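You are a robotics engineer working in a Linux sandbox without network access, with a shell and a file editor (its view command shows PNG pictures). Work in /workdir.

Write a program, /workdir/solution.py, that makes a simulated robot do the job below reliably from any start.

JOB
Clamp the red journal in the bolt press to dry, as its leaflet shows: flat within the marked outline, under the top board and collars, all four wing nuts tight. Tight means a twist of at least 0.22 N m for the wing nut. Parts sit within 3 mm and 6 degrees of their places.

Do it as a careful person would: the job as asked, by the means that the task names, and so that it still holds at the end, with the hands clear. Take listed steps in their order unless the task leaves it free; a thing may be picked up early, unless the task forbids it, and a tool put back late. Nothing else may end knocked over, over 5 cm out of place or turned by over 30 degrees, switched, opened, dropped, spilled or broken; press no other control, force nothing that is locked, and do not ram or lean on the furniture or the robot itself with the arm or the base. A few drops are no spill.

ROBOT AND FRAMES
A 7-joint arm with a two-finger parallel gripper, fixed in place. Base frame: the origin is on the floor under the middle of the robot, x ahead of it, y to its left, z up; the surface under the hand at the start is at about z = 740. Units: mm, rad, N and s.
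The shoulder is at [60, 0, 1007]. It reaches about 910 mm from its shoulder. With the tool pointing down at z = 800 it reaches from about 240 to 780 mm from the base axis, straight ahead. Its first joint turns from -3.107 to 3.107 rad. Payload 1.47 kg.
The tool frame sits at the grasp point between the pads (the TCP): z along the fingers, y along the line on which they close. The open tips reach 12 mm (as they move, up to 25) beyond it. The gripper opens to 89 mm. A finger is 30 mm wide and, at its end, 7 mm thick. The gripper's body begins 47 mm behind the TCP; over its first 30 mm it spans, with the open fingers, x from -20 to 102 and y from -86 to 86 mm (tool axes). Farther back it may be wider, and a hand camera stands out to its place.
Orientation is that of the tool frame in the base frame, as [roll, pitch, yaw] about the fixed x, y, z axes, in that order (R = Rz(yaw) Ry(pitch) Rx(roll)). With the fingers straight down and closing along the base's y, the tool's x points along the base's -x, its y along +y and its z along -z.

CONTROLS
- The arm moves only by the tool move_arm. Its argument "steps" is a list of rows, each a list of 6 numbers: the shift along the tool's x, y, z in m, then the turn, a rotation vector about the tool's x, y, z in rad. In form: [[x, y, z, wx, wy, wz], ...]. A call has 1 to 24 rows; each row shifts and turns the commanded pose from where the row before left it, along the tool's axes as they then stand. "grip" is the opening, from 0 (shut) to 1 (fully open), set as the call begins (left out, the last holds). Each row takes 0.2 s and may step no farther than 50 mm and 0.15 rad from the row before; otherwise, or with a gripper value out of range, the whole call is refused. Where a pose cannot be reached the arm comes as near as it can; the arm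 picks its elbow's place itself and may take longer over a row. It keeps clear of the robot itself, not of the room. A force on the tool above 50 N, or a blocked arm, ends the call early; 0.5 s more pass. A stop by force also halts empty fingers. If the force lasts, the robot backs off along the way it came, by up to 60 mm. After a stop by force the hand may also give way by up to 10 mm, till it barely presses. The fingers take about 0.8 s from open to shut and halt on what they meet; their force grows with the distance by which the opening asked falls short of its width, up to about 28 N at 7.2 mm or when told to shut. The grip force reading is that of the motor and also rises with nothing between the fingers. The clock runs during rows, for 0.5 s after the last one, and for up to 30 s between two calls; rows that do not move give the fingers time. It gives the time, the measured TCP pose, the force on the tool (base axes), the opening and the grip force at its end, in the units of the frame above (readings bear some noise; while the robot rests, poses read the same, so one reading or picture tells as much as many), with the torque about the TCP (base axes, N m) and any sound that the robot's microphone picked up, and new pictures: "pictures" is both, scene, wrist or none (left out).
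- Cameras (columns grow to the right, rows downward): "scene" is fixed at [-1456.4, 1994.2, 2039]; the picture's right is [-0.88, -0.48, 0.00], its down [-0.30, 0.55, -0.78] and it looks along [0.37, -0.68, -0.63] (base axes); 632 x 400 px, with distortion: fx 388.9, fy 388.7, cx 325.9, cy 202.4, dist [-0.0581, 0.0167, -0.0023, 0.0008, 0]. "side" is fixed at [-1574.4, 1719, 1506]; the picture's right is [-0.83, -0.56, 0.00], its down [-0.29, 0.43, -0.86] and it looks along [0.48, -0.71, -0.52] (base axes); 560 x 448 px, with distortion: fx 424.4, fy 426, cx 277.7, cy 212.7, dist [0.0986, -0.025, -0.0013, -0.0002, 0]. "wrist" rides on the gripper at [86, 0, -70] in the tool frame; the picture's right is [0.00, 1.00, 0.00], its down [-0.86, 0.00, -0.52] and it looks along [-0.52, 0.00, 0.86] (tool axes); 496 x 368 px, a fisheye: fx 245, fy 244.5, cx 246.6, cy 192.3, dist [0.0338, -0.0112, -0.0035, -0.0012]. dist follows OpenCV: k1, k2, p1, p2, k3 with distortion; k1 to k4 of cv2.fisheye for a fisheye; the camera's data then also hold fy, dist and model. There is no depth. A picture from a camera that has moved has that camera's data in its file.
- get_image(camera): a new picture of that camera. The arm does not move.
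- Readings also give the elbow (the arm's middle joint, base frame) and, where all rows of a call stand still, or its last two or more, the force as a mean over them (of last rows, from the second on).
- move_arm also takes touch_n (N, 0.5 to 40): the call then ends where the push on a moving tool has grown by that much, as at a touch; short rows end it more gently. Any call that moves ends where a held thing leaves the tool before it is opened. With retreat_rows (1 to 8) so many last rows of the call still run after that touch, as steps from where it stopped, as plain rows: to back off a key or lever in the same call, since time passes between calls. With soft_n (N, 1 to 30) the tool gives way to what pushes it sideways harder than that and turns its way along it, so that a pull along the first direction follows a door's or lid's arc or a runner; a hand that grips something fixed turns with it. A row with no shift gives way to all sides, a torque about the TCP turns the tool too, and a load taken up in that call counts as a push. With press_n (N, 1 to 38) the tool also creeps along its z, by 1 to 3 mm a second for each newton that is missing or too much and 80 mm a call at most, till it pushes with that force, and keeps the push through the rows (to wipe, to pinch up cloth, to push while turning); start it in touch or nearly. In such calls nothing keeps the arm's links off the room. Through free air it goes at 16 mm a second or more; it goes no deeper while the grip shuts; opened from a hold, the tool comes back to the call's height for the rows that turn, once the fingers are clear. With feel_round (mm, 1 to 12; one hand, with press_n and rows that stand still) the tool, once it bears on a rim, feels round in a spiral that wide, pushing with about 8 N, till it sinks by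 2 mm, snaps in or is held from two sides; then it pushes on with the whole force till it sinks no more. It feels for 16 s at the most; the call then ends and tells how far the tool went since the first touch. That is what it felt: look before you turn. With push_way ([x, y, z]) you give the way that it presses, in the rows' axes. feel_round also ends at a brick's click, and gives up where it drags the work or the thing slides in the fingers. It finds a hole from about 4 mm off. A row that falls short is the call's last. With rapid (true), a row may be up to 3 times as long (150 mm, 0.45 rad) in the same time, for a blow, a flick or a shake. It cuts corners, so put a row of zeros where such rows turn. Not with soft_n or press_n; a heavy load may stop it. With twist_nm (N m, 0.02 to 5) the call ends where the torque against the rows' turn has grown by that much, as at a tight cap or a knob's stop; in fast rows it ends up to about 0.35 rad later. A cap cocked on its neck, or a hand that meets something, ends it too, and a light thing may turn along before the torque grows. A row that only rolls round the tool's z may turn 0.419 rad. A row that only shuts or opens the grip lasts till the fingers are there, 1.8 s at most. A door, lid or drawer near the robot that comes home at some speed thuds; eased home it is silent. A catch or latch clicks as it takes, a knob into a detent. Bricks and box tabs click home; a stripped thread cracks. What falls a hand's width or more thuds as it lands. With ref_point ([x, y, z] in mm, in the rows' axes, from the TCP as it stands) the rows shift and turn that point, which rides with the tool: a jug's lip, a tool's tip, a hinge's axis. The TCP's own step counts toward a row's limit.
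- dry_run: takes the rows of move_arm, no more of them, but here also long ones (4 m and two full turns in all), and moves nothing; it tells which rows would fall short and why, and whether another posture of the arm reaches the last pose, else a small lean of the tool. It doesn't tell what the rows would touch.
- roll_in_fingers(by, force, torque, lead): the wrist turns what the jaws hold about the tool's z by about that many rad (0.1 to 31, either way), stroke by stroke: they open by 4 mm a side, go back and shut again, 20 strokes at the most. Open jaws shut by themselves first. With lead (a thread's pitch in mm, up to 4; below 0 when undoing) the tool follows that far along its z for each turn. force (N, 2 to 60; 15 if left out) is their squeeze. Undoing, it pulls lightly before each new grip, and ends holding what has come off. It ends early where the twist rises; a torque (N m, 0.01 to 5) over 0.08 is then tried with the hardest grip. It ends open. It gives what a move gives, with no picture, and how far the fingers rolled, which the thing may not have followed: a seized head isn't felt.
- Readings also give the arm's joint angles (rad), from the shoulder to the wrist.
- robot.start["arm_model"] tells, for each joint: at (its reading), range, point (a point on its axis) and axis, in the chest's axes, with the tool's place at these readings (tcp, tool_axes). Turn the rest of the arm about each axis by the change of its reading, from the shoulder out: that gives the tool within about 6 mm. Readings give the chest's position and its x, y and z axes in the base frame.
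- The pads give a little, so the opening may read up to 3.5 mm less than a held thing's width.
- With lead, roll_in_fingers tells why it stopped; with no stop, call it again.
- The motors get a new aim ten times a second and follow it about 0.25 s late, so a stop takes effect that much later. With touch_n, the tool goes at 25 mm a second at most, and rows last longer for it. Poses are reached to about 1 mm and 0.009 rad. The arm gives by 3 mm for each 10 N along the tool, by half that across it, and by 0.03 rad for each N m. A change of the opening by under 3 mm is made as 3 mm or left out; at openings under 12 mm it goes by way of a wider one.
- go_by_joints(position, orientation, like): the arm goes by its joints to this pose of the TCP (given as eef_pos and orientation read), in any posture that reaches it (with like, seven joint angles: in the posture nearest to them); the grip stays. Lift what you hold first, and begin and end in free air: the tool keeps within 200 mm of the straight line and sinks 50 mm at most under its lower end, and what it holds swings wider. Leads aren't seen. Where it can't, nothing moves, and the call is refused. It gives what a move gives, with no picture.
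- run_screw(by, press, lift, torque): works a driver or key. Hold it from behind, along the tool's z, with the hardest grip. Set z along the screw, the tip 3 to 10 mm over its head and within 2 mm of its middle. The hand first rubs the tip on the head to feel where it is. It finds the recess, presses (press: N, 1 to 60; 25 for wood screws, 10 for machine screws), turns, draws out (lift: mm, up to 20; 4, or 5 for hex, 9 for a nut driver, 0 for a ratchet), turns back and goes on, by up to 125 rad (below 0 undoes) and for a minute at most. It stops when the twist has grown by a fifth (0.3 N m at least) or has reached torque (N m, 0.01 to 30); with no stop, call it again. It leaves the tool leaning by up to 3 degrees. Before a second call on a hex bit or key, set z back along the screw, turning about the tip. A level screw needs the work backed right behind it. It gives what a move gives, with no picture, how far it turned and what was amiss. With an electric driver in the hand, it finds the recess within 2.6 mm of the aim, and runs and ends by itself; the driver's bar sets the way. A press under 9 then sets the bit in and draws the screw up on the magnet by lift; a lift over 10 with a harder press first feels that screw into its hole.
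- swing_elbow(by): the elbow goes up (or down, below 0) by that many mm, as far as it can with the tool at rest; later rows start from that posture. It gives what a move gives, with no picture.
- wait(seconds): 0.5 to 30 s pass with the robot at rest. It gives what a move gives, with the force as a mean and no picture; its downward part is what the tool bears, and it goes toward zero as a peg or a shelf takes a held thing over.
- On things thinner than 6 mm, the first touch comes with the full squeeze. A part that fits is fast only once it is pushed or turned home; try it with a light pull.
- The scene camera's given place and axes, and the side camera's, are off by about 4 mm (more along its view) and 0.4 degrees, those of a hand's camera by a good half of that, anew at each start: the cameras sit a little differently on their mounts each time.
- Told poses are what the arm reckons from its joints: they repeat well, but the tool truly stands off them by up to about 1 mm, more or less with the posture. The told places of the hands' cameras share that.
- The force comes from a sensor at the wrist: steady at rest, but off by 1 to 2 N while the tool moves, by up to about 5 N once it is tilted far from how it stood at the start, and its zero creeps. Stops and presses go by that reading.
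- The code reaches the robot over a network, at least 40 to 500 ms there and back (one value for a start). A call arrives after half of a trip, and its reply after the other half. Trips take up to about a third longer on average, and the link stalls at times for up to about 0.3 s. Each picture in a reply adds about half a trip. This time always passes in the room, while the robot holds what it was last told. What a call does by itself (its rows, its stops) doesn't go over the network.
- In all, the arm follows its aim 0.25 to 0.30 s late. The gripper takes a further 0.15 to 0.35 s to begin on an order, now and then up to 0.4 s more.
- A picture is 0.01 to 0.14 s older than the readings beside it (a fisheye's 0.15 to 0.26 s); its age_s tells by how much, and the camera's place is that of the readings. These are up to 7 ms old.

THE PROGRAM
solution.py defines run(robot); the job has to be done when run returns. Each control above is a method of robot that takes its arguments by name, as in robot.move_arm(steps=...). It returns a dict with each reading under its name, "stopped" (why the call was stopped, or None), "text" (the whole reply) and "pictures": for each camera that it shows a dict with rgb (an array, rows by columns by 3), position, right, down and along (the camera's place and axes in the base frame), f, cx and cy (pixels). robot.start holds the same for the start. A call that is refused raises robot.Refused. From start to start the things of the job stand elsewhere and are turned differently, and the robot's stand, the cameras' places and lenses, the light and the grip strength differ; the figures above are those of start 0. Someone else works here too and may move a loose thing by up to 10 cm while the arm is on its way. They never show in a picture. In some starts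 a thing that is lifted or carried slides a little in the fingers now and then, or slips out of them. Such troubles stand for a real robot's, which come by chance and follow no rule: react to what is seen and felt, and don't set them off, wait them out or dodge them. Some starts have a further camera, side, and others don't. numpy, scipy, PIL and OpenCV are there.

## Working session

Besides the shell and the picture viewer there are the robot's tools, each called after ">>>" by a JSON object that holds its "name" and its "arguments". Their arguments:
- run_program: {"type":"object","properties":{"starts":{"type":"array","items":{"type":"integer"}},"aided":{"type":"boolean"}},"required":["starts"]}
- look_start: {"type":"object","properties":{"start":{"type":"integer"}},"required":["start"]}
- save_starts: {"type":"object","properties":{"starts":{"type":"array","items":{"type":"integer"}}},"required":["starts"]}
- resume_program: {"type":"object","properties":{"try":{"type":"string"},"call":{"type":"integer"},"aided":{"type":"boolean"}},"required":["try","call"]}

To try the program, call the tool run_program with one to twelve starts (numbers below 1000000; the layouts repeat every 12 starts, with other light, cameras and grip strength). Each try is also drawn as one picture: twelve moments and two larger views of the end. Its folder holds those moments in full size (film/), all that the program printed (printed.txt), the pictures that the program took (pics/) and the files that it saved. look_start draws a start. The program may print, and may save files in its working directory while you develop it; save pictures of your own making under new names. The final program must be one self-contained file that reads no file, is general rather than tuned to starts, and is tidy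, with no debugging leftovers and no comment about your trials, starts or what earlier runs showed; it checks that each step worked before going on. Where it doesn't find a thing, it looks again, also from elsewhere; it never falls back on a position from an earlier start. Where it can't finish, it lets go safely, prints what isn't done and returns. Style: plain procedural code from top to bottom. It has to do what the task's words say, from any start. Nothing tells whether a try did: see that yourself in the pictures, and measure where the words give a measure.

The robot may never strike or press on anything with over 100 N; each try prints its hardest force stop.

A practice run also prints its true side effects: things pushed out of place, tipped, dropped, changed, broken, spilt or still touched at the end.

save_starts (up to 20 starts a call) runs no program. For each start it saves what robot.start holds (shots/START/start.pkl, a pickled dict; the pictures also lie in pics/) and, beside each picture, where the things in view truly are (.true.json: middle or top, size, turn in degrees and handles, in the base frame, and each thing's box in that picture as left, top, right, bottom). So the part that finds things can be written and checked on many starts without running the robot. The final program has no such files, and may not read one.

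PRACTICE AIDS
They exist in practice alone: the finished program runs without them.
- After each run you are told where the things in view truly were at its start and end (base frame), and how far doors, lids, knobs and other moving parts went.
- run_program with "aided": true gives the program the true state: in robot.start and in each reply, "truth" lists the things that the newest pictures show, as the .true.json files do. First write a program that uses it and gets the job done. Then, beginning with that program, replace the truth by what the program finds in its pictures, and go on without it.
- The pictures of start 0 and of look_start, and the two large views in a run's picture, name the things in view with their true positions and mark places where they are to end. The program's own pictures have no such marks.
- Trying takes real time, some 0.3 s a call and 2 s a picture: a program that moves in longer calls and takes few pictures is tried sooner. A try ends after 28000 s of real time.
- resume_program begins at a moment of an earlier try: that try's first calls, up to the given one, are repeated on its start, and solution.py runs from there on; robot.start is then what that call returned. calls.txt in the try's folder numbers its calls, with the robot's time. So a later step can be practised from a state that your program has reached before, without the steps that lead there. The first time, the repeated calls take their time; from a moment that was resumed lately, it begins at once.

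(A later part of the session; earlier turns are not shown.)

```bash
cd /workdir; cat src/c_see.py src/d_map.py
```

```text
# ---------------------------------------------------------------- pictures

def blur(image, sigma):
    return cv2.GaussianBlur(image, (0, 0), sigma)


def ramp(image, zero, one):
    return np.clip((image - zero) / (one - zero), 0, 1)


def disc(radius):
    return cv2.getStructuringElement(cv2.MORPH_ELLIPSE, (2 * radius + 1, 2 * radius + 1))


def colour_maps(rgb):
    """How much each pixel looks like each material, judged against the wood around it."""
    r, g, b = cv2.split(np.log(blur(rgb.astype(np.float32), 0.6) + 8))
    tone = np.dstack([(r + g) / 2, r - g, g - b])
    wood = ((tone > (4, 0.12, 0.2)) & (tone < (6, 0.6, 0.8))).all(2)
    shade, warm, yellow = cv2.split(tone - np.float32(np.median(tone[wood], 0) if wood.any() else (5, 0.25, 0.38)))
    timber = ramp(np.abs(warm + yellow), 0.3, 0.2) * ramp(np.abs(warm - yellow), 0.16, 0.1) * ramp(shade, -0.9, -0.6)
    light = shade - blur(shade * timber, 18) / (blur(timber, 18) + 0.02)
    mat = ramp(warm, -0.27, -0.35) * ramp(light, 0.2, 0.1)
    grey = ramp(warm + yellow, -0.1, -0.34) * ramp(warm, 0.0, -0.06) * (1 - mat)
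    gold = ramp(yellow, 0.08, 0.5)
    brass = np.maximum(gold, ramp(light + np.maximum(-warm, 0), 0.25, 0.6))
    groove = cv2.morphologyEx(light, cv2.MORPH_BLACKHAT, disc(4))
    return dict(grey=grey, black=grey * ramp(light, -0.2, -0.45), white=grey * ramp(light, -0.35, -0.15),
                gold=gold, brass=brass, metal=np.maximum(grey, brass),
                bench=np.maximum(timber, mat), dark=ramp(light, -0.25, -0.9), red=ramp(warm - yellow, 0.1, 0.35),
                line=ramp(groove, 0.04, 0.4) * blur(timber, 2))


def project(view, points):
    camera = view.camera @ S.camera_fix
    c = (np.asarray(points, float) - camera[:3, 3]) @ camera[:3, :3]
    radius = np.hypot(c[..., 0], c[..., 1]) + 1e-9
    angle = np.minimum(np.arctan2(radius, c[..., 2]), 1.5)
    bent = angle * np.polyval([*view.dist[::-1], 1], angle ** 2)
    return c[..., :2] * (bent / radius)[..., None] * view.focal + view.middle


def silhouette(view, solids, corner=(0, 0), size=None, zoom=1):
    """The picture of some convex solids, each given by its corners."""
    mask = np.zeros(view.seen.shape if size is None else size[::-1] * zoom, np.uint8)
    for solid in solids:
        hull = cv2.convexHull(np.float32((project(view, solid) - corner + 0.5) * zoom - 0.5))
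        cv2.fillConvexPoly(mask, np.int32(np.round(hull * 16)), 1, shift=4)
    return mask


def make_view(picture, tool, opening):
    camera = np.eye(4)
    camera[:3] = np.transpose([picture[key] for key in ('right', 'down', 'along', 'position')])
    view = SimpleNamespace(camera=camera, dist=picture['dist'][:4], middle=np.array([picture['cx'], picture['cy']]),
                           focal=np.array([picture['f'], picture['fy']]), seen=np.ones(picture['rgb'].shape[:2]))
    rows, columns = np.indices(view.seen.shape)
    inside = np.hypot(columns - view.middle[0], rows - view.middle[1]) < 1.05 * view.focal[0]
    above_body = rows < view.middle[1] + 0.57 * view.focal[1]
    fingers = cv2.dilate(silhouette(view, [apply(tool, block) for block in finger_blocks(opening)]), disc(2))
    view.seen = np.float32(inside & above_body & (fingers == 0))
    view.maps = colour_maps(picture['rgb'])
    return view


def sample(image, pixels):
    return cv2.remap(image, np.float32(pixels), None, cv2.INTER_LINEAR)


def plan_pixels(view, xs, ys, z):
    """Where the points of a level grid lie in a picture."""
    return project(view, np.stack(np.meshgrid(xs, ys, [z], indexing='ij'), -1)[:, :, 0])


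# ---------------------------------------------------------------- fitting shapes to pictures

def climb(score, count):
    """The parameters near zero with the highest score, and that score."""
    best = np.zeros(count)
    for scale in (1, 0.4):
        simplex = best + scale * np.vstack([np.zeros(count), np.eye(count)])
        found = minimize(lambda x: -score(x), best, method='Nelder-Mead',
                         options=dict(initial_simplex=simplex, xatol=0.03, fatol=np.inf))
        best = found.x
    return best, -found.fun


def frame_points(half_x, half_y, z):
    return np.r_[lattice(np.linspace(5 - half_x, half_x - 5, 15), (-half_y, half_y), [z]),
                 lattice((-half_x, half_x), np.linspace(5 - half_y, half_y - 5, 11), [z])]


def round_bolts(radius, z, count):
    return np.vstack([circle(radius, z, count, x, y) for x, y, _ in BOLTS])


# Marks are (colour map, points at one height, weight): where a thing shows that colour and where not.
OUTLINE_MARKS = [('line', frame_points(76, 55, 0), 1),
                 ('line', np.r_[frame_points(73, 52, 0), frame_points(79, 58, 0)], -1)]
BOLT_MARKS = [('grey', round_bolts(2, z, 4), 0.5) for z in (46, 60)] + [('grey', round_bolts(11, 56, 8), -1)]
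HANDLE_MARKS = [('dark', frame_points(41, 6, 40), 1), ('red', frame_points(41, 6, 40), 1),
                ('dark', frame_points(56, 26, 30), -1), ('bench', frame_points(56, 26, 30), 1),
                ('bench', frame_points(80, 55, 16), 1)]
BOARD_MARKS = HANDLE_MARKS + [('line', round_bolts(2, 16, 4), 1), ('line', round_bolts(9, 16, 8), -1)]
CLOSED_MARKS = [(colour, points + JOURNAL[2] * UP, weight) for colour, points, weight in HANDLE_MARKS] + [
    ('metal', round_bolts(2, z, 4), 1) for z in (48, 61)]
HOLE_MARKS = [('dark', round_bolts(3.9, 16, 12), 1), ('dark', round_bolts(6.3, 16, 12), -1)]
STANDING_MARKS = [('red', lattice(np.linspace(-68, 68, 12), [0], [z]), 0.5) for z in (55, 80)] + [
    ('red', lattice(np.linspace(-68, 68, 12), (-11, 11), [104]), 1),
    ('red', lattice(np.linspace(-68, 68, 6), (-30, 30), [112]), -0.5),
    ('red', lattice((-86, 86), (-11, 0, 11), [90]), -1)]
EDGE_MARKS = [('red', lattice(np.linspace(-72.5, 72.5, 24), (-10.5, 10.5), [106]), 1),
              ('red', lattice(np.linspace(-72, 72, 24), (-14, -6.5, 6.5, 14), [106]), -1),
              ('red', lattice((-72.5, 72.5), (-10.5, 10.5), [106]), 0.3),
              ('red', lattice((-75.5, 75.5), (-10.5, 10.5), [106]), -0.3)]
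COVER_MARKS = [('red', frame_points(73, 52, 24), 1), ('red', frame_points(75, 54, 24), -1),
               ('red', frame_points(55, 35, 24), 1)]
COLLAR_MARKS = [('black', circle(8.5, COLLAR_TOP, 16), 1)]
HUB_MARKS = [('brass', circle(6.3, HUB_HEIGHT, 16), 1)]


def marks_score(views, marks, T):
    total = 0
    for view, (colour, points, weight) in product(views, marks):
        pixels = project(view, apply(T, points))[None]
        total += weight * np.mean(sample(view.maps[colour], pixels) * sample(view.seen, pixels))
    return total / len(views)


def scan(views, marks, guess, reach, swing=np.pi / 2):
    """Tries every level pose within reach and swing of the guess; gives the best and its score."""
    cell = 2.0 if reach > 30 else 1.0
    n, rim = int(reach / cell), int(135 / cell)
    offsets = np.arange(-n - rim, n + rim + 1) * cell
    layers = []
    for colour, points, weight in marks:
        shown = cover = 0
        for view in views:
            pixels = plan_pixels(view, guess[0, 3] + offsets, guess[1, 3] + offsets, guess[2, 3] + points[0, 2])
            shown = shown + sample(view.maps[colour] * view.seen, pixels)
            cover = cover + sample(view.seen, pixels)
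        layers.append(shown / np.maximum(cover, 1) * np.float32(weight / len(points)))
    best = (None, -np.inf)
    for yaw in heading(guess) + np.arange(-swing, swing + 1e-6, cell / 70):
        total = np.zeros((2 * n + 1, 2 * n + 1), np.float32)
        for layer, (_, points, _) in zip(layers, marks):
            for i, j, _ in np.int32(np.round(apply(level(0, 0, 0, yaw), points) / cell)) + rim:
                total += layer[i:i + 2 * n + 1, j:j + 2 * n + 1]
        i, j = np.unravel_index(total.argmax(), total.shape)
        if total[i, j] > best[1]:
            best = (level(*(guess[:3, 3] + [(i - n) * cell, (j - n) * cell, 0]), yaw), total[i, j])
    return best


def refine(views, marks, guess, steps=(1, 1, 0, 0, 0, 0.01)):
    """Fits a pose finely; steps has a size for each of its shifts and turns that is free to change."""
    free = np.diag(steps)[np.flatnonzero(steps)]

    def moved(x):
        return guess @ pose(*np.split(x @ free, 2))

    x, score = climb(lambda x: marks_score(views, marks, moved(x)), len(free))
    return moved(x), score


def locate(view, marks, guess, reach=25, swing=0.25):
    return refine([view], marks, scan([view], marks, guess, reach, swing)[0])


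def fit_solids(view, colour, solids, guess, turn_step):
    """Slides solids about until their silhouette covers the colour best; gives the pose and the overlap."""
    pixels = project(view, apply(guess, np.vstack(solids)))
    corner = np.floor(pixels.min(0)) - 14
    size = np.int32(np.ceil(pixels.max(0)) + 14 - corner)
    zoom = 3
    grid = np.float32(np.dstack(np.indices(size[::-1] * zoom)[::-1]) + 0.5) / zoom - 0.5 + corner
    seen = sample(view.seen, grid)
    shown = sample(view.maps[colour], grid) * seen
    gain = shown - seen / 2

    def moved(x):
        return level(*guess[:3, 3] + [2 * x[0], 2 * x[1], 0], turn_step * x[2:].sum()) @ shifted(guess, -guess[:3, 3])

    def drawn(x):
        return silhouette(view, [apply(moved(x), solid) for solid in solids], corner, size, zoom)

    def score(x):
        mask = drawn(x)
        return cv2.mean(gain, mask)[0] * cv2.countNonZero(mask)

    x, _ = climb(score, 3 if turn_step else 2)
    mask = drawn(x)
    around = cv2.dilate(mask, disc(3 * zoom))
    overlap = (shown * mask).sum() / max(np.maximum(shown * around, mask * seen).sum(), mask.sum() / 2, 1)
    return moved(x), overlap


def calibrate(views, press):
    """Finds how the camera sits on its mount from views of the outline from all sides."""
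    corners = box((152, 110, 0))
    pixels = []
    for view in views:
        rough, _ = scan([view], OUTLINE_MARKS, press, 14, 0.06)
        pixels.append(project(view, apply(refine([view], OUTLINE_MARKS, rough, (1, 1, 2, 0, 0, 0.01))[0], corners)))

    def misses(x):
        S.camera_fix = pose(x[:3], x[3:6] / 200)
        outline = apply(press @ level(x[6], x[7], 0, x[8] / 100), corners)
        return np.r_[np.ravel([project(view, outline) - seen for view, seen in zip(views, pixels)]), x[:6] / 10]

    x = least_squares(misses, np.zeros(9), loss='soft_l1', f_scale=0.4).x
    return press @ level(x[6], x[7], 0, x[8] / 100), np.median(np.abs(misses(x)))


# ---------------------------------------------------------------- loose parts and obstacles

def large_patches(mask, least):
    _, labels, stats, _ = cv2.connectedComponentsWithStats(np.uint8(mask), connectivity=4)
    return np.float32((stats[labels, cv2.CC_STAT_AREA] >= least) & (labels > 0))


def map_clutter(views):
    """Heights of whatever else stands on the table: all that no view shows as bare table."""
    bare = paper = False
    for view in views:
        pixels = plan_pixels(view, MAP_X, MAP_Y, S.table)
        bench = cv2.morphologyEx(view.maps['bench'] * view.seen, cv2.MORPH_CLOSE, disc(1))
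        bare = bare | (sample(large_patches(bench > 0.5, 9000), pixels) > 0.5)
        paper = paper | (sample(large_patches(view.maps['white'] * view.seen > 0.5, 1200), pixels) > 0.5)
    taken = cv2.morphologyEx(np.uint8(~bare), cv2.MORPH_OPEN, disc(9))
    # Leaflets stand at the back of the table, and lean back from their front edges.
    paper &= MAP_X[:, None] > 600
    leaflets = cv2.dilate(cv2.morphologyEx(np.uint8(paper), cv2.MORPH_CLOSE, disc(30)), disc(5)) & taken
    depth = cv2.dilate(np.float32(np.cumsum(leaflets, 0) * CELL), np.ones((1, 41)))
    slope = np.minimum(8 + LEAFLET_SLOPE * depth, LEAFLET_HEIGHT)
    return np.float32(taken * np.maximum(slope, CLUTTER_HEIGHT * (1 - leaflets)))


def spot_parts(view, surface, covered):
    """Patches in one view that may be collars or nuts on a level surface, as (kind, x, y)."""
    pixels = plan_pixels(view, MAP_X, MAP_Y, surface + 8)
    seen = sample(view.seen * (1 - covered), pixels)
    plan = {colour: sample(view.maps[colour], pixels) * seen for colour in ('bench', 'black', 'brass', 'gold')}
    spots = []
    for kind, colour, core, longest in (('collar', 'black', 'black', 40), ('nut', 'brass', 'gold', 58)):
        patches = cv2.morphologyEx(np.uint8(plan[colour] > 0.4), cv2.MORPH_CLOSE, disc(2))
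        count, labels, stats, middles = cv2.connectedComponentsWithStats(patches)
        for label in range(1, count):
            (_, _, width, height, area), (j, i) = stats[label], middles[label]
            if area * CELL ** 2 < 180 or max(width, height) * CELL > longest:
                continue
            around = sample(plan['bench'], circle(longest / 2 / CELL + 3, 0, 24, j, i)[None, :, :2])
            if around.mean() > 0.55 and plan[core][labels == label].mean() > 0.15:
                spots.append((kind, MAP_X[0] + i * CELL, MAP_Y[0] + j * CELL))
    return spots


def resting_poses(kind, place):
    """The ways in which a part can rest with its middle over a place, each turned all round."""
    ways = []
    for tip, roll in RESTING[kind]:
        T = pose(turn=(tip, 0, 0)) @ level(0, 0, -MIDDLES[kind], roll)
        T = raised(T, -apply(T, np.vstack(SHAPES[kind]))[:, 2].min())
        ways.append([level(*place, yaw) @ T for yaw in np.arange(0, 2 * np.pi if tip else np.pi, np.pi / 8)])
    return ways


def is_upright(T):
    return T[2, 2] > 0.9


def fit_part(view, kind, place):
    """The pose of a part near a place, and how well it matches the picture."""
    colour = 'brass' if kind == 'nut' else 'grey'

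    def lit(T):
        """Of a collar, only what faces up looks grey."""
        return NUT if kind == 'nut' else [COLLAR[0][apply(T, COLLAR[0])[:, 2] > place[2] + 11]]

    def rough(T):
        mask = silhouette(view, [apply(T, solid) for solid in lit(T)])
        return (cv2.mean(view.maps[colour], mask)[0] - 0.5) * cv2.countNonZero(mask)

    tried = [T for poses in resting_poses(kind, place) for T in sorted(poses, key=rough)[-2:]]
    fits = [fit_solids(view, colour, lit(T), T, 0 if kind == 'collar' and is_upright(T) else 0.15) for T in tried]
    return max(fits, key=lambda fit: fit[1])
```

```bash
cd /workdir; cat src/f_find.py src/g_hand.py
```

```text
# ---------------------------------------------------------------- finding things

def survey():
    """Pictures of the whole table; every round takes them from other places."""
    shift_x, shift_y = ((0, 0), (20, 110), (10, -110))[S.surveys % 3]
    S.surveys += 1
    open_to(0)
    stations = [(420, 0, 0.3), (420, 280, 0.3), (660, 280, 0.5), (660, 0, 0.5), (640, -300, 0.5), (420, -300, 0.3)]
    return [look_from([camera_at((x + shift_x - back, y + shift_y, S.table + 390), np.arctan2(y, 900), tilt)
                       for back in (0, 60, 120)]) for x, y, tilt in stations]


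def find(views, marks, height, least, name):
    place, score = scan(views, marks, level(560, -40, height), 460)
    if score < least:
        raise Setback(f"the {name} isn't to be seen")
    return place


def find_press(views):
    height = S.table + BASE_HEIGHT
    if S.board_on:
        place = find(views, CLOSED_MARKS, height, 2.5, 'press')
    else:
        place = find(views, BOLT_MARKS + OUTLINE_MARKS, height, 0.35, 'press')
    end_for_end = abs(wrap(heading(place) - heading(S.press))) > np.pi / 2
    S.press = place @ level(0, 0, 0, np.pi * end_for_end)


def fittings(bolts):
    """What shows of some bolts and of the collars and nuts on them, in the press's frame."""
    solids = []
    for bolt in bolts:
        x, y, _ = BOLTS[bolt]
        shank = cylinder(4, BOARD_TOP + 1 if S.board_on else 21, BOLT_LENGTH - 2.5, x, y)
        solids.append(np.r_[shank, circle(3, BOLT_LENGTH, 24, x, y)])
        if bolt in S.collars:
            solids.append(circle(COLLAR_RADIUS, COLLAR_TOP, 24, x, y))
        if bolt in S.nuts:
            solids += [apply(level(x, y, S.nuts[bolt].height, S.nuts[bolt].yaw), solid) for solid in NUT]
    return solids


def new_nut(height):
    """The record of a nut on a bolt: its height, its wings' yaw and its felt offset, in the press's frame."""
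    return SimpleNamespace(height=height, yaw=0.0, offset=np.zeros(3), started=False, tight=False)


def inspect_bolt(view, bolt):
    """Notes whether a bolt bears a collar and a nut, and how that nut's wings stand."""
    foot = S.press @ pose(BOLTS[bolt])
    nut = S.nuts.pop(bolt, new_nut(BOLT_LENGTH - NUT_SINKS))

    def match(yaw, colour='brass'):
        solids = [apply(foot @ level(0, 0, nut.height, yaw), solid) for solid in NUT]
        return cv2.mean(view.maps[colour], silhouette(view, solids))[0]

    nut.yaw = max(np.arange(0, np.pi, 0.05), key=match)
    hub = marks_score([view], HUB_MARKS, raised(foot, nut.height))
    if match(nut.yaw, 'gold') > (0.08 if nut.started else 0.2) and (nut.started or hub > 0.45):
        S.nuts[bolt] = nut
    elif marks_score([view], COLLAR_MARKS, foot) > 0.35:
        S.collars.add(bolt)
    else:
        S.collars.discard(bolt)


def bolts_offset(view, bolts):
    """Makes sure that some bolts stand where they stood; gives how far off they look."""
    press, overlap = fit_solids(view, 'metal' if S.nuts.keys() & bolts else 'grey', fittings(bolts), S.press, 0)
    if overlap < 0.42 or apart(press, S.press) > 7:
        raise Setback("the press isn't where it was")
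    return (press - S.press)[:3, 3]


def fit_press(view):
    S.press, _ = scan([view], CLOSED_MARKS if S.board_on else BOLT_MARKS, S.press, 20, 0.2)
    if S.board_on:
        S.press, _ = fit_solids(view, 'metal', fittings(range(4)), S.press, 0.02)
        for bolt in range(4):
            inspect_bolt(view, bolt)
    S.press, overlap = fit_solids(view, 'metal' if S.nuts else 'grey', fittings(range(4)), S.press, 0.02)
    if overlap < 0.4:
        raise Setback("the press isn't where it was")


def measure_press():
    """Looks at the press from above, places it by its bolts and notes what they bear; gives the picture."""
    yaws = heading(S.press) + np.array([0.5, -0.5]) * np.pi + (0, 0.3, -0.3)[S.surveys % 3]
    view = look_down_on(S.press[:3, 3] + 30 * UP, 210, yaws)
    fit_press(view)
    for nut in S.nuts.values():
        nut.offset = np.zeros(3)
    map_obstacles()
    return view


def middle_of(part):
    return apply(part.pose, (0, 0, MIDDLES[part.kind]))


def find_parts(views):
    """All loose collars and nuts, on the table or on the top board."""
    top = S.press[2, 3] + BOARD_TOP
    corners = [apply(S.press, cylinder(13, BOARD_TOP, BOLT_LENGTH + 16, x, y)) for x, y, _ in BOLTS]

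    def on_board(x, y):
        place = apply(inverse(S.press), (x, y, top))[:2]
        return (np.abs(place) < np.array(BOARD[:2]) / 2).all() and np.hypot(*(BOLTS[:, :2] - place).T).min() > 20

    sightings = []
    for view in views:
        spots = [(*spot, S.table) for spot in spot_parts(view, S.table, silhouette(view, press_solids()))]
        if S.board_on:
            spots += [(*spot, top) for spot in spot_parts(view, top, silhouette(view, corners)) if on_board(*spot[1:])]
        sightings += [(view, kind, np.array(place)) for kind, *place in spots]
    parts = []
    for view, kind, place in sorted(sightings, key=lambda seen: np.linalg.norm(seen[0].camera[:3, 3] - seen[2])):
        if all(np.linalg.norm(middle_of(part)[:2] - place[:2]) > 16 for part in parts):
            T, overlap = fit_part(view, kind, place)
            if overlap > 0.55:
                parts.append(SimpleNamespace(kind=kind, pose=T, floor=place[2]))
    return parts


def take_stock():
    """Finds everything anew."""
    views = survey()
    S.clutter = map_clutter(views)
    find_press(views)
    S.loose = []
    if not S.journal_in:
        S.rest = find(views, STANDING_MARKS, S.table + JOURNAL_IN_REST, 0.6, 'standing journal')
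        S.loose.append(SimpleNamespace(kind='journal', pose=S.rest))
    if not S.board_on:
        S.loose.append(SimpleNamespace(kind='board', pose=find(views, BOARD_MARKS, S.table, 2.5, 'top board')))
    paint(S.clutter, apply(S.rest, box((190, 110, 0))), 0)
    paint(S.clutter, apply(S.press, box((260, 170, 0))), 0)
    map_obstacles()
    if S.calibrated:
        measure_press()
    S.loose += find_parts(views)
    map_obstacles()


def loose(kind):
    things = [thing for thing in S.loose if thing.kind == kind]
    if not things:
        raise Setback(f'no {kind} is to be seen')
    return things


def measure_bench():
    """Feels the height of the press's base, and calibrates the camera on the outline."""
    middle = S.press[:3, 3]
    views = [look_from([camera_at(middle + (100 - 50 * tilt) * toward(yaw) + 220 * UP, yaw, tilt)
                        for tilt in (0, 0.2, 0.4)]) for yaw in azimuth(middle) + np.array([2.35, 0.8, -0.8, -2.35])]
    press, miss = calibrate(views, S.press)
    if miss > 0.5:
        S.camera_fix = np.eye(4)
        raise Setback("the outline isn't seen clearly")
    tool, joints = choose([(abs(turn), tool_pose(middle + (tip_length(0) + 12) * UP, azimuth(middle) + turn))
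                           for turn in np.arange(-2, 2.1, 0.5)], [0])
    travel(raised(tool, 50), joints)
    move_to(tool)
    if not feel_to(raised(tool, -25), step=1.5, force=3):
        raise Setback("the press isn't under the fingers")
    press[2, 3] = S.tool[2, 3] - tip_length(0)
    move_to(raised(tool, 50))
    S.table = press[2, 3] - BASE_HEIGHT
    S.press = calibrate(views, press)[0]
    # Lit from one side, the bare bolts look shifted a little toward the light.
    bolts = [fit_solids(view, 'grey', fittings(range(4)), S.press, 0.02)[0] for view in views]
    S.glint = np.clip(np.median(bolts - S.press, 0)[:3, 3], -1, 1)
    S.calibrated = True


# ---------------------------------------------------------------- picking up and putting down

def grasp(cost, point, floor, yaw, tilt, width, inset=15):
    """An option to close on a point, with the fingers' lowest corner at the floor's height.

    The point lies inset from that corner; in a steeply tilted hand it lies as far into the corner as it can.
    """
    height, side = point[2] - floor, 1 if tilt >= 0 else -1
    if abs(tilt) > 0.15:
        inset = height * np.tan(np.pi / 4 - abs(tilt))
    tool = tool_pose(point - height * UP - side * inset * toward(yaw), yaw, tilt)
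    return cost, tool @ pose((15 * side, 0, -tip_length(width))), width


def hover_over(thing, plan, refit, hover):
    """Plans a grasp, and places the thing anew from just above it till the plan stays the same."""
    for attempt in range(4):
        map_obstacles(without=thing)
        planned = plan(thing)
        above = raised(planned.tool, hover)
        if attempt and apart(above, S.tool) < 8 and np.linalg.norm(turn_between(above, S.tool)) < 0.15:
            break
        map_obstacles()
        open_to(planned.opening)
        travel(above, planned.joints)
        if attempt < 3:
            refit(thing, look())
    return planned


def hold(kind, grip, opening, joints):
    """Notes what the shut fingers hold, and its pose in the tool's frame."""
    corners = np.vstack(SHAPES[kind])
    S.held = SimpleNamespace(kind=kind, grip=grip, width=S.opening, opening=opening, origin=S.tool, joints=joints,
                             points=apply(grip, skin(*zip(corners.min(0), corners.max(0)))))


def pick_up(thing, plan, refit, hover):
    """Takes a thing and lifts it; gives the grasp as it was planned."""
    planned = hover_over(thing, plan, refit, hover)
    tool, lying = planned.tool, not is_upright(thing.pose)
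    if abs(S.opening - planned.opening) > 3:
        open_to(planned.opening)
    settle_at(raised(tool, 30))
    if feel_to(tool) and S.tool[2, 3] > tool[2, 3] + 2.5:
        raise Setback(f'the fingers met something on their way down to the {thing.kind}')
    if lying:
        # A part on its side is low: feel the floor, then leave room for the tips to swing out as they shut.
        feel_to(raised(tool, -9), step=1.2, force=3)
        swing = tip_length(planned.widths[1]) - tip_length(planned.opening)
        tool = raised(tool, S.tool[2, 3] + swing + 0.5 - tool[2, 3])
    settle_at(tool)
    grip = inverse(tool) @ thing.pose
    grip[::2, 3] += (inverse(S.tool) @ tool)[::2, 3]
    if not planned.widths[0] <= shut() <= planned.widths[1]:
        raise Setback(f"the fingers didn't close on the {thing.kind}")
    hold(thing.kind, grip, planned.opening, planned.joints)
    S.loose = [other for other in S.loose if other is not thing]
    map_obstacles()
    move_to(raised(S.tool, 45), step=12)
    return planned


def let_go():
    open_to(S.held.opening)
    move_to(raised(S.tool, 45), step=20)


def set_down(tool, joints):
    """Lowers the held thing till it rests, however it shifts in the fingers then; lets go, and gives its pose."""
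    travel(raised(tool, 50), joints)
    touched = feel_to(raised(tool, 10), step=5)
    S.held.width = 0
    if not (touched or feel_to(raised(tool, -20), step=1.2, force=3)):
        raise Setback(f'nothing bears the {S.held.kind}')
    resting = S.tool @ S.held.grip
    let_go()
    return resting


def resting_on(spot, tool):
    """The tool's pose, shifted so that the held part just rests on a spot."""
    part = tool @ S.held.grip
    x, y, _ = apply(part, (0, 0, MIDDLES[S.held.kind]))
    return shifted(tool, spot - (x, y, apply(part, np.vstack(SHAPES[S.held.kind]))[:, 2].min()))


def free_spots():
    """Places on the table, within easy reach, with room all round; as (room, place)."""
    room = room_on(S.table)
    return [(min(room[i, j], 110), np.array([MAP_X[i], MAP_Y[j], S.table]))
            for i, j in product(range(0, len(MAP_X), 20), range(0, len(MAP_Y), 20))
            if room[i, j] > 55 and 420 < np.hypot(MAP_X[i], MAP_Y[j]) < 660]


def put_aside():
    """Puts the held part down in a free spot, the same way up as it was picked, lying so that it points outward."""
    kind, part = S.held.kind, S.held.origin @ S.held.grip
    pointing = heading(S.held.origin) if is_upright(part) else heading(part, 2)
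    options = [(np.linalg.norm(spot - part[:3, 3]) / 250 - room / 60 + 0.5 * abs(turn),
                resting_on(spot + 3 * UP, level(0, 0, 0, azimuth(spot) + turn - pointing) @ S.held.origin))
               for room, spot in free_spots() for turn in np.arange(-3, 3.1, 0.5)]
    resting = set_down(*choose(options, [round(S.opening), S.held.opening]))
    S.loose.append(SimpleNamespace(kind=kind, pose=resting, floor=S.table))


def stand_up():
    """Swings a part that lay on its side upright, and stands it on the top board or the table."""
    kind, axis = S.held.kind, S.held.grip[:3, 2]
    places = [(abs(x) / 50 + abs(turn), apply(S.press, (x, 42 * side, BOARD_TOP)), heading(S.press) - side * 1.57 + turn)
              for side in (1, -1) for x in (0, -30, 30) for turn in (0, -0.35, 0.35)]
    taken = [middle_of(part) for part in S.loose]
    places = [place for place in places if all(np.linalg.norm(place[1] - other) > 60 for other in taken)]
    places += [(4 - room / 60, spot, azimuth(spot) + turn) for room, spot in free_spots() for turn in (-1, 1)]
    upright = np.arctan2(axis[0], -axis[2])
    options = [(cost + 3 * (upright - tilt), resting_on(spot, tool_pose((0, 0, 0), yaw, tilt)), spot[2])
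               for (cost, spot, yaw), tilt in product(places, (1.65, 1.52, 1.39, 1.27)) if 0 < upright - tilt < 0.65]
    tool, joints, floor = choose(options, [round(S.opening), S.held.opening])
    resting = set_down(tool, joints)
    S.loose.append(SimpleNamespace(kind=kind, pose=level(*resting[:2, 3], floor, heading(resting)), floor=floor))


def part_grasps(part):
    """Grasps that serve to mount a part or to stand it up, and grasps that only serve to fetch it."""
    T, floor, nut = part.pose, part.floor + 2, part.kind == 'nut'
    span = heading(T)
    if is_upright(T) and nut:
        best = [grasp(0, apply(T, (0, 0, 19)), part.floor + PINCH_HEIGHT, span + flip, 0, 4) for flip in (0, np.pi)]
        holds = [(span, 9, 17), (span + np.pi / 2, 17, 41)]
    elif is_upright(T):
        yaws = azimuth(T[:3, 3]) + np.arange(-7, 8) * np.pi / 8
        best = [grasp(0, apply(T, (0, 0, 9)), floor, yaw, 0, 24) for yaw in yaws]
        holds = [(yaw, 9, 24) for yaw in yaws[4:11]]
    else:
        along, width, inset = (17, 41, 10) if nut else (6, 24, 4)
        best = [grasp(0, apply(T, (0, 0, along)), floor, heading(T, 2), 0, width, inset)]
        holds = [(heading(T, 2), along, width), (span, MIDDLES[part.kind], 22 if nut else 12)]
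    leans = [(0, 15), (0, 5), (0, 25), (0.13, 23), (-0.13, 23), (-0.3, 0), (0.3, 0), (0.55, 0), (0.8, 0), (1.0, 0)]
    return best, [grasp(abs(tilt) + 2 * abs(skew) + 0.2 * (inset != 15), apply(T, (0, 0, along)), floor,
                        yaw + flip + skew, tilt, width, inset)
                  for (yaw, along, width), (tilt, inset), flip, skew in product(holds, leans, (0, np.pi), (0, -0.2, 0.2))]


def plan_part(part):
    """The best grasp on a collar or nut: one fit to mount it, else to stand it up, else to fetch it nearer.

    Where there is no room, the coarse map of the clutter is shrunk, and the rest is left to the sense of touch.
    """
    best, others = part_grasps(part)
    tries = [('mount' if is_upright(part.pose) else 'stand up', best, 6)]
    for purpose, options, margin in tries + [('fetch', others, margin) for margin in (6, 0, -8, -20)]:
        map_obstacles(part, margin)
        for gap, width in product((16, 8), sorted({option[2] for option in options}, reverse=True)):
            opening = max(width + gap, 22)
            try:
                tool, joints, _ = choose([option for option in options if option[2] == width], [width, opening], HOVER)
            except Setback:
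                continue
            widths = (max(width - (4 if purpose == 'mount' else 11), 2), width + 4)
            return SimpleNamespace(tool=tool, joints=joints, widths=widths, opening=opening, purpose=purpose)
    raise NoGrasp(f'no clear way to grasp the {part.kind}')


def refit_part(part, view):
    T, overlap = fit_part(view, part.kind, [*middle_of(part)[:2], part.floor])
    if overlap < 0.55:
        raise Setback(f"the {part.kind} isn't where it was")
    part.pose = T


def drag_clear(part):
    """Draws a part toward open room, with the shut fingertips pressed on its top."""
    open_to(0)
    refit_part(part, look_down_on(middle_of(part), 170))
    map_obstacles(part, -8)
    top, room = np.r_[apply(part.pose, (0, 0, 6))[:2], part.floor + 11], room_on(part.floor)

    def drawback(way):
        along = np.minimum(map_at(room, np.linspace(top, top + way, 8)), 40)
        return (abs(np.hypot(*(top + way)[:2]) - 520) / 8 - along[-1] - along.mean() - along[2:].min()) / 20

    ways = sorted((length * toward(yaw) for length in (20, 35, 50) for yaw in np.arange(16) * np.pi / 8), key=drawback)
    leans = [(0, 15), (0, 3), (0.3, 0), (-0.3, 0), (0.6, 0), (0.9, 0)]
    options = [(drawback(way) + abs(tilt), grasp(0, top, top[2], yaw, tilt, 0, inset)[1], way)
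               for way, (tilt, inset), yaw in product(ways[:6], leans, np.arange(16) * np.pi / 8)]
    tool, joints, way = choose([(cost, tool, way) for cost, tool, way in options
                                if line_clearance(tool, shifted(tool, 1.25 * way)) > 0], [0], HOVER)
    map_obstacles()
    travel(raised(tool, HOVER), joints)
    if not feel_to(raised(tool, -7), step=2, force=3) or S.tool[2, 3] > tool[2, 3] + 17:
        raise Setback(f"the fingers didn't come down on the {part.kind}")
    send(rows_to(shifted(S.tool, way), 3), press_n=4, push_way=(-S.tool[2, :3]).tolist())
    move_to(raised(S.tool, HOVER))
    part.pose = shifted(part.pose, way)
    refit_part(part, look_down_on(middle_of(part), 170))


def times_tried(part):
    return sum(apart(part.pose, earlier) < 15 for earlier in S.tried)


def take_part(kind):
    """Ends with a collar or nut held upright in an upright hand."""
    part = min(loose(kind), key=lambda part: apart(part.pose, S.press) + 200 * times_tried(part))
    S.tried.append(part.pose)
    if times_tried(part) % 3 == 0:
        drag_clear(part)
    for _ in range(6):
        try:
            purpose = pick_up(part, plan_part, refit_part, HOVER).purpose
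        except NoGrasp:
            drag_clear(part)
            continue
        if purpose == 'mount':
            return
        if purpose == 'stand up':
            stand_up()
        else:
            put_aside()
        part = S.loose[-1]
    raise Setback(f"the {kind} won't stand upright")
```

```bash
cd /workdir; cat src/h_job.py src/x_run.py; cat dev/tail.py
```

```text
# ---------------------------------------------------------------- the journal

def plan_journal(journal):
    edge = apply(journal.pose, (0, 0, JOURNAL[1]))
    options = [grasp(0, edge, edge[2] - 20, heading(journal.pose) + flip, 0, 24) for flip in (0, np.pi)]
    tool, joints, _ = choose(options, [50], 70)
    return SimpleNamespace(tool=tool, joints=joints, widths=(20, 27), opening=50)


def refit_journal(journal, view):
    T, score = locate(view, EDGE_MARKS, journal.pose, 30, 0.3)
    if score < 0.7:
        raise Setback("the journal isn't where it was")
    journal.pose = S.rest = T


def lay_journal():
    """Sets the journal's spine on the far line of the outline, and lets its front edge down on a finger."""
    pick_up(loose('journal')[0], plan_journal, refit_journal, 70)
    options = []
    for side, flip, slope in product((0, np.pi), (0, np.pi), (0.66, 0.78, 0.56)):
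        near = S.press @ level(0, 0, 0, side)
        spine = near @ pose((0, 2 - JOURNAL[1] / 2, 0), (slope - np.pi / 2, 0, 0))
        tool = spine @ level(0, -JOURNAL[2] / 2, 0, flip) @ inverse(S.held.grip)
        fingertip = apply(tool, (0, -32 * np.sign(tool[2, 1]), tip_length(50)))
        low = shifted(tool, apply(near, (0, JOURNAL[1] / 2 - 6, 3)) - fingertip)
        options.append((4 * abs(slope - 0.66), low, tool, near[:3, 1]))
    low, joints, tool, outward = choose(options, [50], 70)
    travel(raised(tool, 70), joints)
    bolts_offset(look(), range(4))
    if feel_to(raised(tool, 20)) or not feel_to(raised(tool, -12), step=1.5, force=3):
        raise Setback("the journal didn't meet the base where it should")
    open_to(50)
    S.journal_in = True
    feel_to(low, step=3, force=8)
    move_to(shifted(S.tool, 32 * outward), step=3)
    move_to(raised(S.tool, 60))
    map_obstacles()


def push_journal(spot, normal, proud, beyond):
    """Pushes a side of the journal that stands proud back to its line, or beyond, with the shut fingers' edges."""
    line = apply(S.press, spot + FINGER[0][0] * normal + (14 + tip_length(0)) * UP)
    way = S.press[:3, :3] @ normal
    yaw = np.arctan2(way[1], way[0])
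    S.journal_in = False
    map_obstacles()
    S.journal_in = True
    start, joints = choose([(0, tool_pose(line + (proud + 5) * way, yaw + turn)) for turn in (0, np.pi)], [0], 70)
    map_obstacles()
    travel(raised(start, 70), joints)
    move_to(raised(start, 24))
    if not feel_to(start):
        feel_to(shifted(start, -(proud + 5 + beyond) * way), step=1.5, force=6)
        move_to(shifted(S.tool, 4 * way))
    move_to(raised(S.tool, 70))


def square_journal():
    """Nudges the journal till it lies evenly within the outline."""
    open_to(0)
    half_x, half_y = JOURNAL[0] / 2, JOURNAL[1] / 2
    sides = [(np.array([x, side * half_y, 0]), np.array([0, side, 0])) for side in (1, -1) for x in (-42, 42)]
    sides += [(np.array([side * half_x, 0, 0]), np.array([side, 0, 0])) for side in (1, -1)]
    corners, beyond, pushed = box(JOURNAL), np.full(len(sides), 0.3), None
    for nudge in range(12):
        journal, score = locate(measure_press(), COVER_MARKS, S.press, 50, 0.6)
        if score < 1.3:
            raise Setback("the journal doesn't lie flat on the base")
        off = inverse(shifted(S.press, -S.glint)) @ journal
        if np.abs(apply(off, corners) - corners).max() < 1.1 + 0.06 * nudge:
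            return
        proud = [(apply(off, spot) - spot) @ normal for spot, normal in sides]
        if pushed is not None:
            beyond[pushed] += np.clip(0.8 * proud[pushed], -1, 1.5)
        pushed = int(np.argmax(proud))
        spot, normal = sides[pushed]
        if pushed < 4 and proud[pushed ^ 1] > 0.6 * proud[pushed]:
            spot = spot * (0, 1, 0)
        push_journal(spot, normal, proud[pushed] + 15 * abs(off[1, 0]), beyond[pushed])
    raise Setback("the journal won't stay within the outline")


# ---------------------------------------------------------------- board and collars

def slip_over_bolts(tool, depth):
    """Lowers the held thing from over the bolts' tips, where tool has it, by depth; tells whether it went on."""
    settle_at(raised(tool, 7))
    feel_to(raised(S.tool, -7 - depth - 3), step=2)
    for _ in range(2):
        if tool[2, 3] - S.tool[2, 3] < depth - 2:
            send([STILL] * 3, press_n=8, feel_round=4, push_way=(-S.tool[2, :3]).tolist())
    return tool[2, 3] - S.tool[2, 3] > 0.6 * depth


def plan_board(board):
    middle = apply(board.pose, (0, 0, BOARD[2] + 20))
    options = [grasp(2 * abs(tilt), middle, middle[2] - 16, heading(board.pose) + flip, tilt, 20)
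               for flip in (0, np.pi) for tilt in (0, 0.2, 0.4, 0.6, -0.2)]
    tool, joints, _ = choose(options, [20, 44], 90)
    return SimpleNamespace(tool=tool, joints=joints, widths=(16, 23), opening=44)


def refit_board(board, view):
    rough, score = scan([view], BOARD_MARKS, board.pose, 30, 0.3)
    board.pose, holes = locate(view, HOLE_MARKS, rough, 6, 0.05)
    if score < 2 or holes < 0.2:
        raise Setback("the top board isn't where it was")


def refit_held_board():
    """Measures how the board sits in the fingers now."""
    view, board = look(), S.tool @ S.held.grip
    rough = [scan([view], HOLE_MARKS, raised(board, -sunk), 14, 0.05)[0] for sunk in (0, 4, 8, 12)]
    board, score = max((refine([view], HOLE_MARKS, guess, (1, 1, 2, 0, 0, 0.01)) for guess in rough),
                       key=lambda fit: fit[1])
    if score < 0.25:
        raise Setback('the top board has shifted too far in the fingers')
    S.held.grip = inverse(S.tool) @ board


def put_board_on():
    pick_up(loose('board')[0], plan_board, refit_board, 90)
    places = [S.press @ level(0, 0, BOLT_LENGTH, flip) for flip in (0, np.pi)]
    tool, joints, place = choose([(0, place @ inverse(S.held.grip), place) for place in places], [20, 44], 30)
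    travel(raised(tool, 30), joints)
    for _ in range(2):
        refit_held_board()
        if slip_over_bolts(place @ inverse(S.held.grip), BOLT_LENGTH - JOURNAL[2]):
            S.board_on = True
            let_go()
            return
        move_to(raised(tool, 30))
    raise Setback("the top board didn't go over the bolts")


def bolt_tip(bolt):
    return apply(S.press, BOLTS[bolt] + BOLT_LENGTH * UP)


def check_bolt(bolt):
    """Makes sure that a bolt bears what it bore; gives how far off its place it looks."""
    view, before = look(), (bolt in S.collars, bolt in S.nuts)
    offset = bolts_offset(view, [bolt])
    inspect_bolt(view, bolt)
    if before != (bolt in S.collars, bolt in S.nuts):
        raise Setback("the bolt doesn't bear what it bore")
    return offset


def mount(bolt, yaws, openings, depth):
    """Lowers the held part over a bolt by depth; gives the point on the bolt's axis that it was aimed at."""
    def over(place, yaw):
        tool = tool_pose((0, 0, 0), yaw)
        return shifted(tool, place - (tool @ S.held.grip)[:3, 3])

    tool, joints = choose([(0, over(bolt_tip(bolt), yaw)) for yaw in yaws], openings, 40)
    for trust in (0.5, 1, 0):
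        travel(raised(tool, 40), joints)
        aim = bolt_tip(bolt) + trust * check_bolt(bolt)
        if slip_over_bolts(over(aim, heading(tool)), depth):
            return aim
        move_to(raised(S.tool, 30))
    raise Setback(f"the {S.held.kind} didn't go over its bolt")


def put_collar_on(bolt):
    take_part('collar')
    mount(bolt, azimuth(bolt_tip(bolt)) + np.arange(-2, 2.1, 0.5), [24, 40], BOLT_LENGTH - BOARD_TOP)
    S.collars.add(bolt)
    let_go()
    map_obstacles()


# ---------------------------------------------------------------- wing nuts

def roll(angle, step, **options):
    count = int(abs(angle) / step) + 1
    return send([[0, 0, 0, 0, 0, angle / count]] * count, **options)


def twist():
    """The torque that resists a clockwise turn."""
    return S.reply['torque'][2]


def stroke_start(bolt):
    """The yaw from which the wrist makes half a turn clockwise most easily."""
    return azimuth(bolt_tip(bolt)) + np.pi / 2


def pinch_nut(bolt):
    """Shuts the fingers on the wings of a nut that is on its bolt.

    Gives the angle that a stroke from here may have, and the torque read with the fingers still open.
    """
    nut, start = S.nuts[bolt], stroke_start(bolt)
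    angle = 0.6 + (heading(S.press) + nut.yaw - start - 0.6) % np.pi
    place = apply(S.press, BOLTS[bolt] + nut.offset + (nut.height + PINCH_HEIGHT + tip_length(4)) * UP)
    tool = tool_pose(place, start - np.pi + angle)
    open_to(52)
    if apart(tool, S.tool) > 5 or S.tool[2, 3] > tool[2, 3] + 5:
        if S.tool[2, 3] < tool[2, 3] + 30:
            move_to(raised(S.tool, 45))
        travel(raised(tool, 45), choose([(0, tool)], [], 45)[1])
        felt = nut.yaw
        check_bolt(bolt)
        if abs(wrap(nut.yaw - felt, np.pi)) > 0.4:
            raise Setback("the nut's wings don't stand as they stood")
        nut.yaw = felt
        if feel_to(tool, step=5) and S.tool[2, 3] > tool[2, 3] + 3:
            raise Setback('the fingers met something on their way down to the nut')
    else:
        roll(wrap(heading(S.tool) - start + np.pi / 2) + np.pi / 2 - angle, 0.41)
    settle_at(tool)
    zero = twist()
    if not 2 < shut() < 8:
        raise Setback("the fingers didn't close on the nut's wings")
    return angle, zero


def start_nut(bolt):
    """Sets a nut on its bolt, unless one sits there, and turns it till the thread holds it against a pull."""
    if bolt in S.nuts:
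        angle, axis = pinch_nut(bolt)[0], S.tool[:3, 3]
        del S.nuts[bolt]
        hold('nut', pose((0, 0, PINCH_HEIGHT + tip_length(4)), (np.pi, 0, 0)), 22, S.joints)
    else:
        take_part('nut')
        angle, axis = np.pi, mount(bolt, [stroke_start(bolt)], [4], NUT_SINKS)
    roll(angle, 0.145, press_n=5, ref_point=[*apply(inverse(S.tool), axis)[:2], 0])
    seated = S.tool
    if not feel_to(raised(seated, 10), step=1):
        raise Setback("the nut didn't take the thread")
    move_to(seated)
    nut = S.nuts[bolt] = new_nut((seated @ S.held.grip)[2, 3] - S.press[2, 3])
    nut.yaw, nut.started = heading(seated) - heading(S.press), True
    nut.offset = (apply(inverse(S.press), axis) - BOLTS[bolt]) * (1, 1, 0)
    open_to(52)
    map_obstacles()


def turn_nut(bolt, step):
    """One stroke of about half a turn, or till the nut is tight; gives the angle that it turned."""
    angle, zero = pinch_nut(bolt)
    nut, before = S.nuts[bolt], S.tool
    if nut.tight or roll(angle, step, twist_nm=0.2):
        for _ in range(10):
            if twist() - zero > TWIST:
                break
            send([[0, 0, 0, 0, 0, 0.022], STILL])
    turned = (heading(before) - heading(S.tool) + 1) % (2 * np.pi) - 1
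    nut.yaw, nut.height = heading(S.tool) - heading(S.press), nut.height - PITCH * turned / (2 * np.pi)
    nut.tight = twist() - zero > TWIST
    if turned > 2.5:
        axis = apply(inverse(S.press), (before + S.tool)[:3, 3] / 2) - BOLTS[bolt]
        nut.offset += 0.7 * (axis - nut.offset) * (1, 1, 0)
    return turned


def run_nut_down(bolt):
    """Turns a nut down till it is just clear of its collar, so that it can't tilt the board."""
    nut = S.nuts[bolt]
    for _ in range(20):
        if nut.height < COLLAR_TOP + 2 or nut.tight:
            break
        turn_nut(bolt, 0.2)
    if nut.height > COLLAR_TOP + 3:
        raise Setback("the nut doesn't run down its bolt")


def tighten_nuts():
    """Goes round the nuts crosswise, a stroke for each, till none of them gives any more."""
    firm = 0
    for stroke in range(80):
        turned, nut = turn_nut(stroke % 4, 0.04), S.nuts[stroke % 4]
        firm = firm + 1 if nut.tight and turned < 0.1 else 0
        if firm == 4:
            return
        if nut.height < COLLAR_TOP - 4:
            break
    raise Setback("a nut doesn't come tight")


# ---------------------------------------------------------------- the job

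def begin(robot):
    vars(S).clear()
    vars(S).update(robot=robot, held=None, camera_fix=np.eye(4), calibrated=False, surveys=0, tried=[], table=TABLE,
                   press=np.eye(4), journal_in=False, board_on=False, collars=set(), nuts={})
    note(robot.start)
    learn_arm(robot.start)
    S.lens = apply(inverse(S.tool), robot.start['pictures']['wrist']['position'])
    S.heights = np.full((len(MAP_X), len(MAP_Y)), S.table + 115, np.float32)


def free_hand():
    """Puts down whatever is still in the fingers, or lets go of it if it is fast, and lifts the hand clear."""
    if S.held:
        S.held.width = 0
        if shut() > 2 and not feel_to(raised(S.tool, 30), force=6):
            return put_aside() if S.held.kind in MIDDLES else set_down(S.held.origin, S.held.joints)
    S.held = None
    if S.opening > 2 and S.reply['gripper_force'] > 10:
        open_to(min(S.opening + 16, 89))
    move_to(raised(S.tool, 45))


def check_press():
    """Measures the press anew, and makes sure that it still bears all its collars."""
    free_hand()
    open_to(0)
    measure_press()
    if len(S.collars) < 4:
        raise Setback('a collar is missing')


def work():
    """Does what is left of the job, in the leaflet's order."""
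    take_stock()
    if not S.calibrated:
        measure_bench()
    if not S.journal_in:
        lay_journal()
    if not S.board_on:
        square_journal()
        put_board_on()
        take_stock()
    for bolt in range(4):
        if bolt not in S.collars:
            put_collar_on(bolt)
    for bolt in range(4):
        if bolt not in S.nuts or not S.nuts[bolt].started:
            check_press()
            start_nut(bolt)
        run_nut_down(bolt)
    tighten_nuts()
    check_press()
    if len(S.nuts) < 4:
        raise Setback('a nut is missing')


def left_to_do():
    steps = [('laying the journal in the press', S.journal_in), ('putting the top board on', S.board_on),
             ('putting on all collars', len(S.collars) == 4), ('putting on all wing nuts', len(S.nuts) == 4),
             ('tightening the wing nuts', False)]
    return [step for step, done in steps if not done]


def run(robot):
    begin(robot)
    least_left, fruitless = np.inf, 0
    while fruitless < 8:
        try:
            if S.surveys:
                free_hand()
            work()
            print('The journal is clamped and all four wing nuts are tight.')
            return
        except (Setback, robot.Refused) as setback:
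            print(f'Setback: {setback}.')
        left = 10 - S.journal_in - S.board_on - len(S.collars) - len(S.nuts)
        least_left, fruitless = (left, 0) if left < least_left else (least_left, fruitless + 1)
    try:
        free_hand()
    except (Setback, robot.Refused):
        print('The hand could not be moved clear.')
    print('Not done:', '; '.join(left_to_do()) + '.')


# ======== development logging (not part of the final program)
import pickle as _pk, traceback as _tb, time as _time, sys as _sys
np.set_printoptions(precision=2, suppress=True, linewidth=200)
_log = None
_n = [0]
def LOG(*a):
    global _log
    if _log is None: _log = open('log.txt', 'w')
    print(*a, file=_log, flush=True)
def _fmt(x):
    if isinstance(x, np.ndarray) and x.shape == (4, 4): return f'<{x[0,3]:.1f} {x[1,3]:.1f} {x[2,3]:.1f} y{np.degrees(heading(x)):.1f} z{x[2,2]:.2f}>'
    if isinstance(x, (tuple, list)): return '(' + ', '.join(_fmt(e) for e in x[:8]) + ')'
    if isinstance(x, (float, np.floating)): return f'{x:.2f}'
    if isinstance(x, SimpleNamespace): return f'{x.kind}{_fmt(x.pose)}' if hasattr(x, 'pose') else f'{_fmt(x.tool)} o{x.opening} {getattr(x, "purpose", "")}' if hasattr(x, 'tool') else 'ns'
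    return str(x)[:70] if not callable(x) else x.__name__
class _Robot:
    def __init__(s, r): s.r = r; s.start = r.start; s.Refused = r.Refused
    def __getattr__(s, name):
        def call(**k):
            _n[0] += 1
            try: r = getattr(s.r, name)(**k)
            except s.r.Refused as e: LOG('REFUSED', name, e, np.array(k.get('like', [])), S.joints); raise
            f = _sys._getframe(1); st = []
            while f and f.f_code.co_name not in ('work', 'run') and len(st) < 12:
                if f.f_code.co_name not in ('w', 'send', '<listcomp>', 'run'): st.append(f.f_code.co_name)
                f = f.f_back
            o = {a: b for a, b in k.items() if a not in ('steps', 'position', 'orientation', 'like', 'push_way', 'ref_point', 'pictures')}
            extra = [l for l in r['text'].split('\n') if not any(l.startswith(p) for p in ('time_s', 'eef_pos', 'orientation', 'contact_force', 'torque', 'gripper_', 'joint', 'elbow', 'chest', 'stopped', 'mean force', 'pic', 'wrist'))]
            LOG(f"  #{_n[0]} {r['time_s']} {'<'.join(st[:3])} n{len(k.get('steps', []))} {_fmt([f'{a}={_fmt(b)}' for a, b in o.items()]) if o else ''} {r['eef_pos']} y{np.degrees(r['orientation'][2]):.1f} F{r['contact_force']} Tz{r['torque'][2]} w{r['gripper_width']}/{r['gripper_force']:.0f}", ('q' + str(np.array(r['joint angles']))) if name != 'move_arm' or 'twist_nm' in k else '', (r['stopped'] or '')[:(260 if 'twist_nm' in k else 75)], *extra)
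            return r
        return call
def _trace(name, show_args=False):
    fn = globals()[name]
    def w(*a, **k):
        t = _time.process_time()
        try: r = fn(*a, **k)
        except Setback as e: LOG(f'{name} SETBACK {e}'); raise
        LOG(f'{name}', _fmt([x for x in a if not isinstance(x, (list, SimpleNamespace)) or hasattr(x, 'pose')]) if show_args else '', '->', _fmt(r), f'cpu{_time.process_time() - t:.1f}')
        return r
    w.__name__ = name; globals()[name] = w
for _f in ('calibrate', 'find_parts', 'locate', 'plan_part', 'plan_board', 'plan_journal', 'slip_over_bolts', 'find'): _trace(_f)
for _f in ('fit_part', 'push_journal', 'turn_nut', 'start_nut', 'put_collar_on', 'run_nut_down', 'mount', 'work', 'check_bolt', 'free_hand'): _trace(_f, True)
_fs = fit_solids
def fit_solids(view, colour, solids, guess, turn_step):
    r = _fs(view, colour, solids, guess, turn_step)
    if _sys._getframe(1).f_code.co_name in ('bolts_offset', 'fit_press'): LOG('bolts', _fmt(guess), '->', _fmt(r))
    return r
_rh = refit_held_board
def refit_held_board(*a):
    g = S.held.grip; _rh(*a); d = inverse(g) @ S.held.grip; LOG('held moved', d[:3, 3], np.degrees(turn_between(np.eye(4), d)))
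_look = look
def look():
    v = _look(); f = _sys._getframe(1)
    while f.f_code.co_name in ('look_from', 'look_down_on', '<listcomp>', 'w'): f = f.f_back
    name = f'v{_n[0]:04d}_{f.f_code.co_name}'
    _pk.dump(dict(pictures={'wrist': S.reply['pictures']['wrist']}, eef=S.tool[:3, 3], R=S.tool[:3, :3], r={'gripper_width': S.opening}, truth=S.reply.get('truth'),
                  fix=S.camera_fix, press=S.press, table=S.table, held=S.held, collars=set(S.collars), board_on=S.board_on, nuts=S.nuts), open(name + '.pkl', 'wb'))
    if S.nuts: LOG('nuts', {b: (round(float(n.height), 1), round(float(np.degrees(n.yaw + heading(S.press))) % 180), n.offset[:2].round(1).tolist()) for b, n in S.nuts.items()})
    if S.reply.get('truth'):
        LOG('truth', ' | '.join(f"{t['name'].split()[-1]} {t['centre']} {t['yaw']:.0f} t{t['tilt']}" for t in S.reply['truth'] if 'centre' in t and t['name'] in ('bolt press', 'red journal', 'top board', 'wing nut', 'black collar') and np.hypot(t['centre'][0] - S.tool[0, 3], t['centre'][1] - S.tool[1, 3]) < 110))
    return v
_run = run
def run(robot):
    try: _run(_Robot(robot))
    except Exception: LOG(_tb.format_exc()); print(_tb.format_exc()[-600:])
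    LOG('END', S.reply['time_s'])
_pr = plan_route
def plan_route(target, joints):
    start, stops, end = _pr(target, joints)
    first = solve(start, S.joints); q = [S.joints if first is None else first, *stops]
    room = [line_clearance(S.tool, start), *map(swing_clearance, q, q[1:]), line_clearance(target, end)]
    if min(room) < 3: LOG('TIGHT ROUTE', np.array(room), _fmt(start), _fmt(end))
    return start, stops, end
_trace('drag_clear', True)
```

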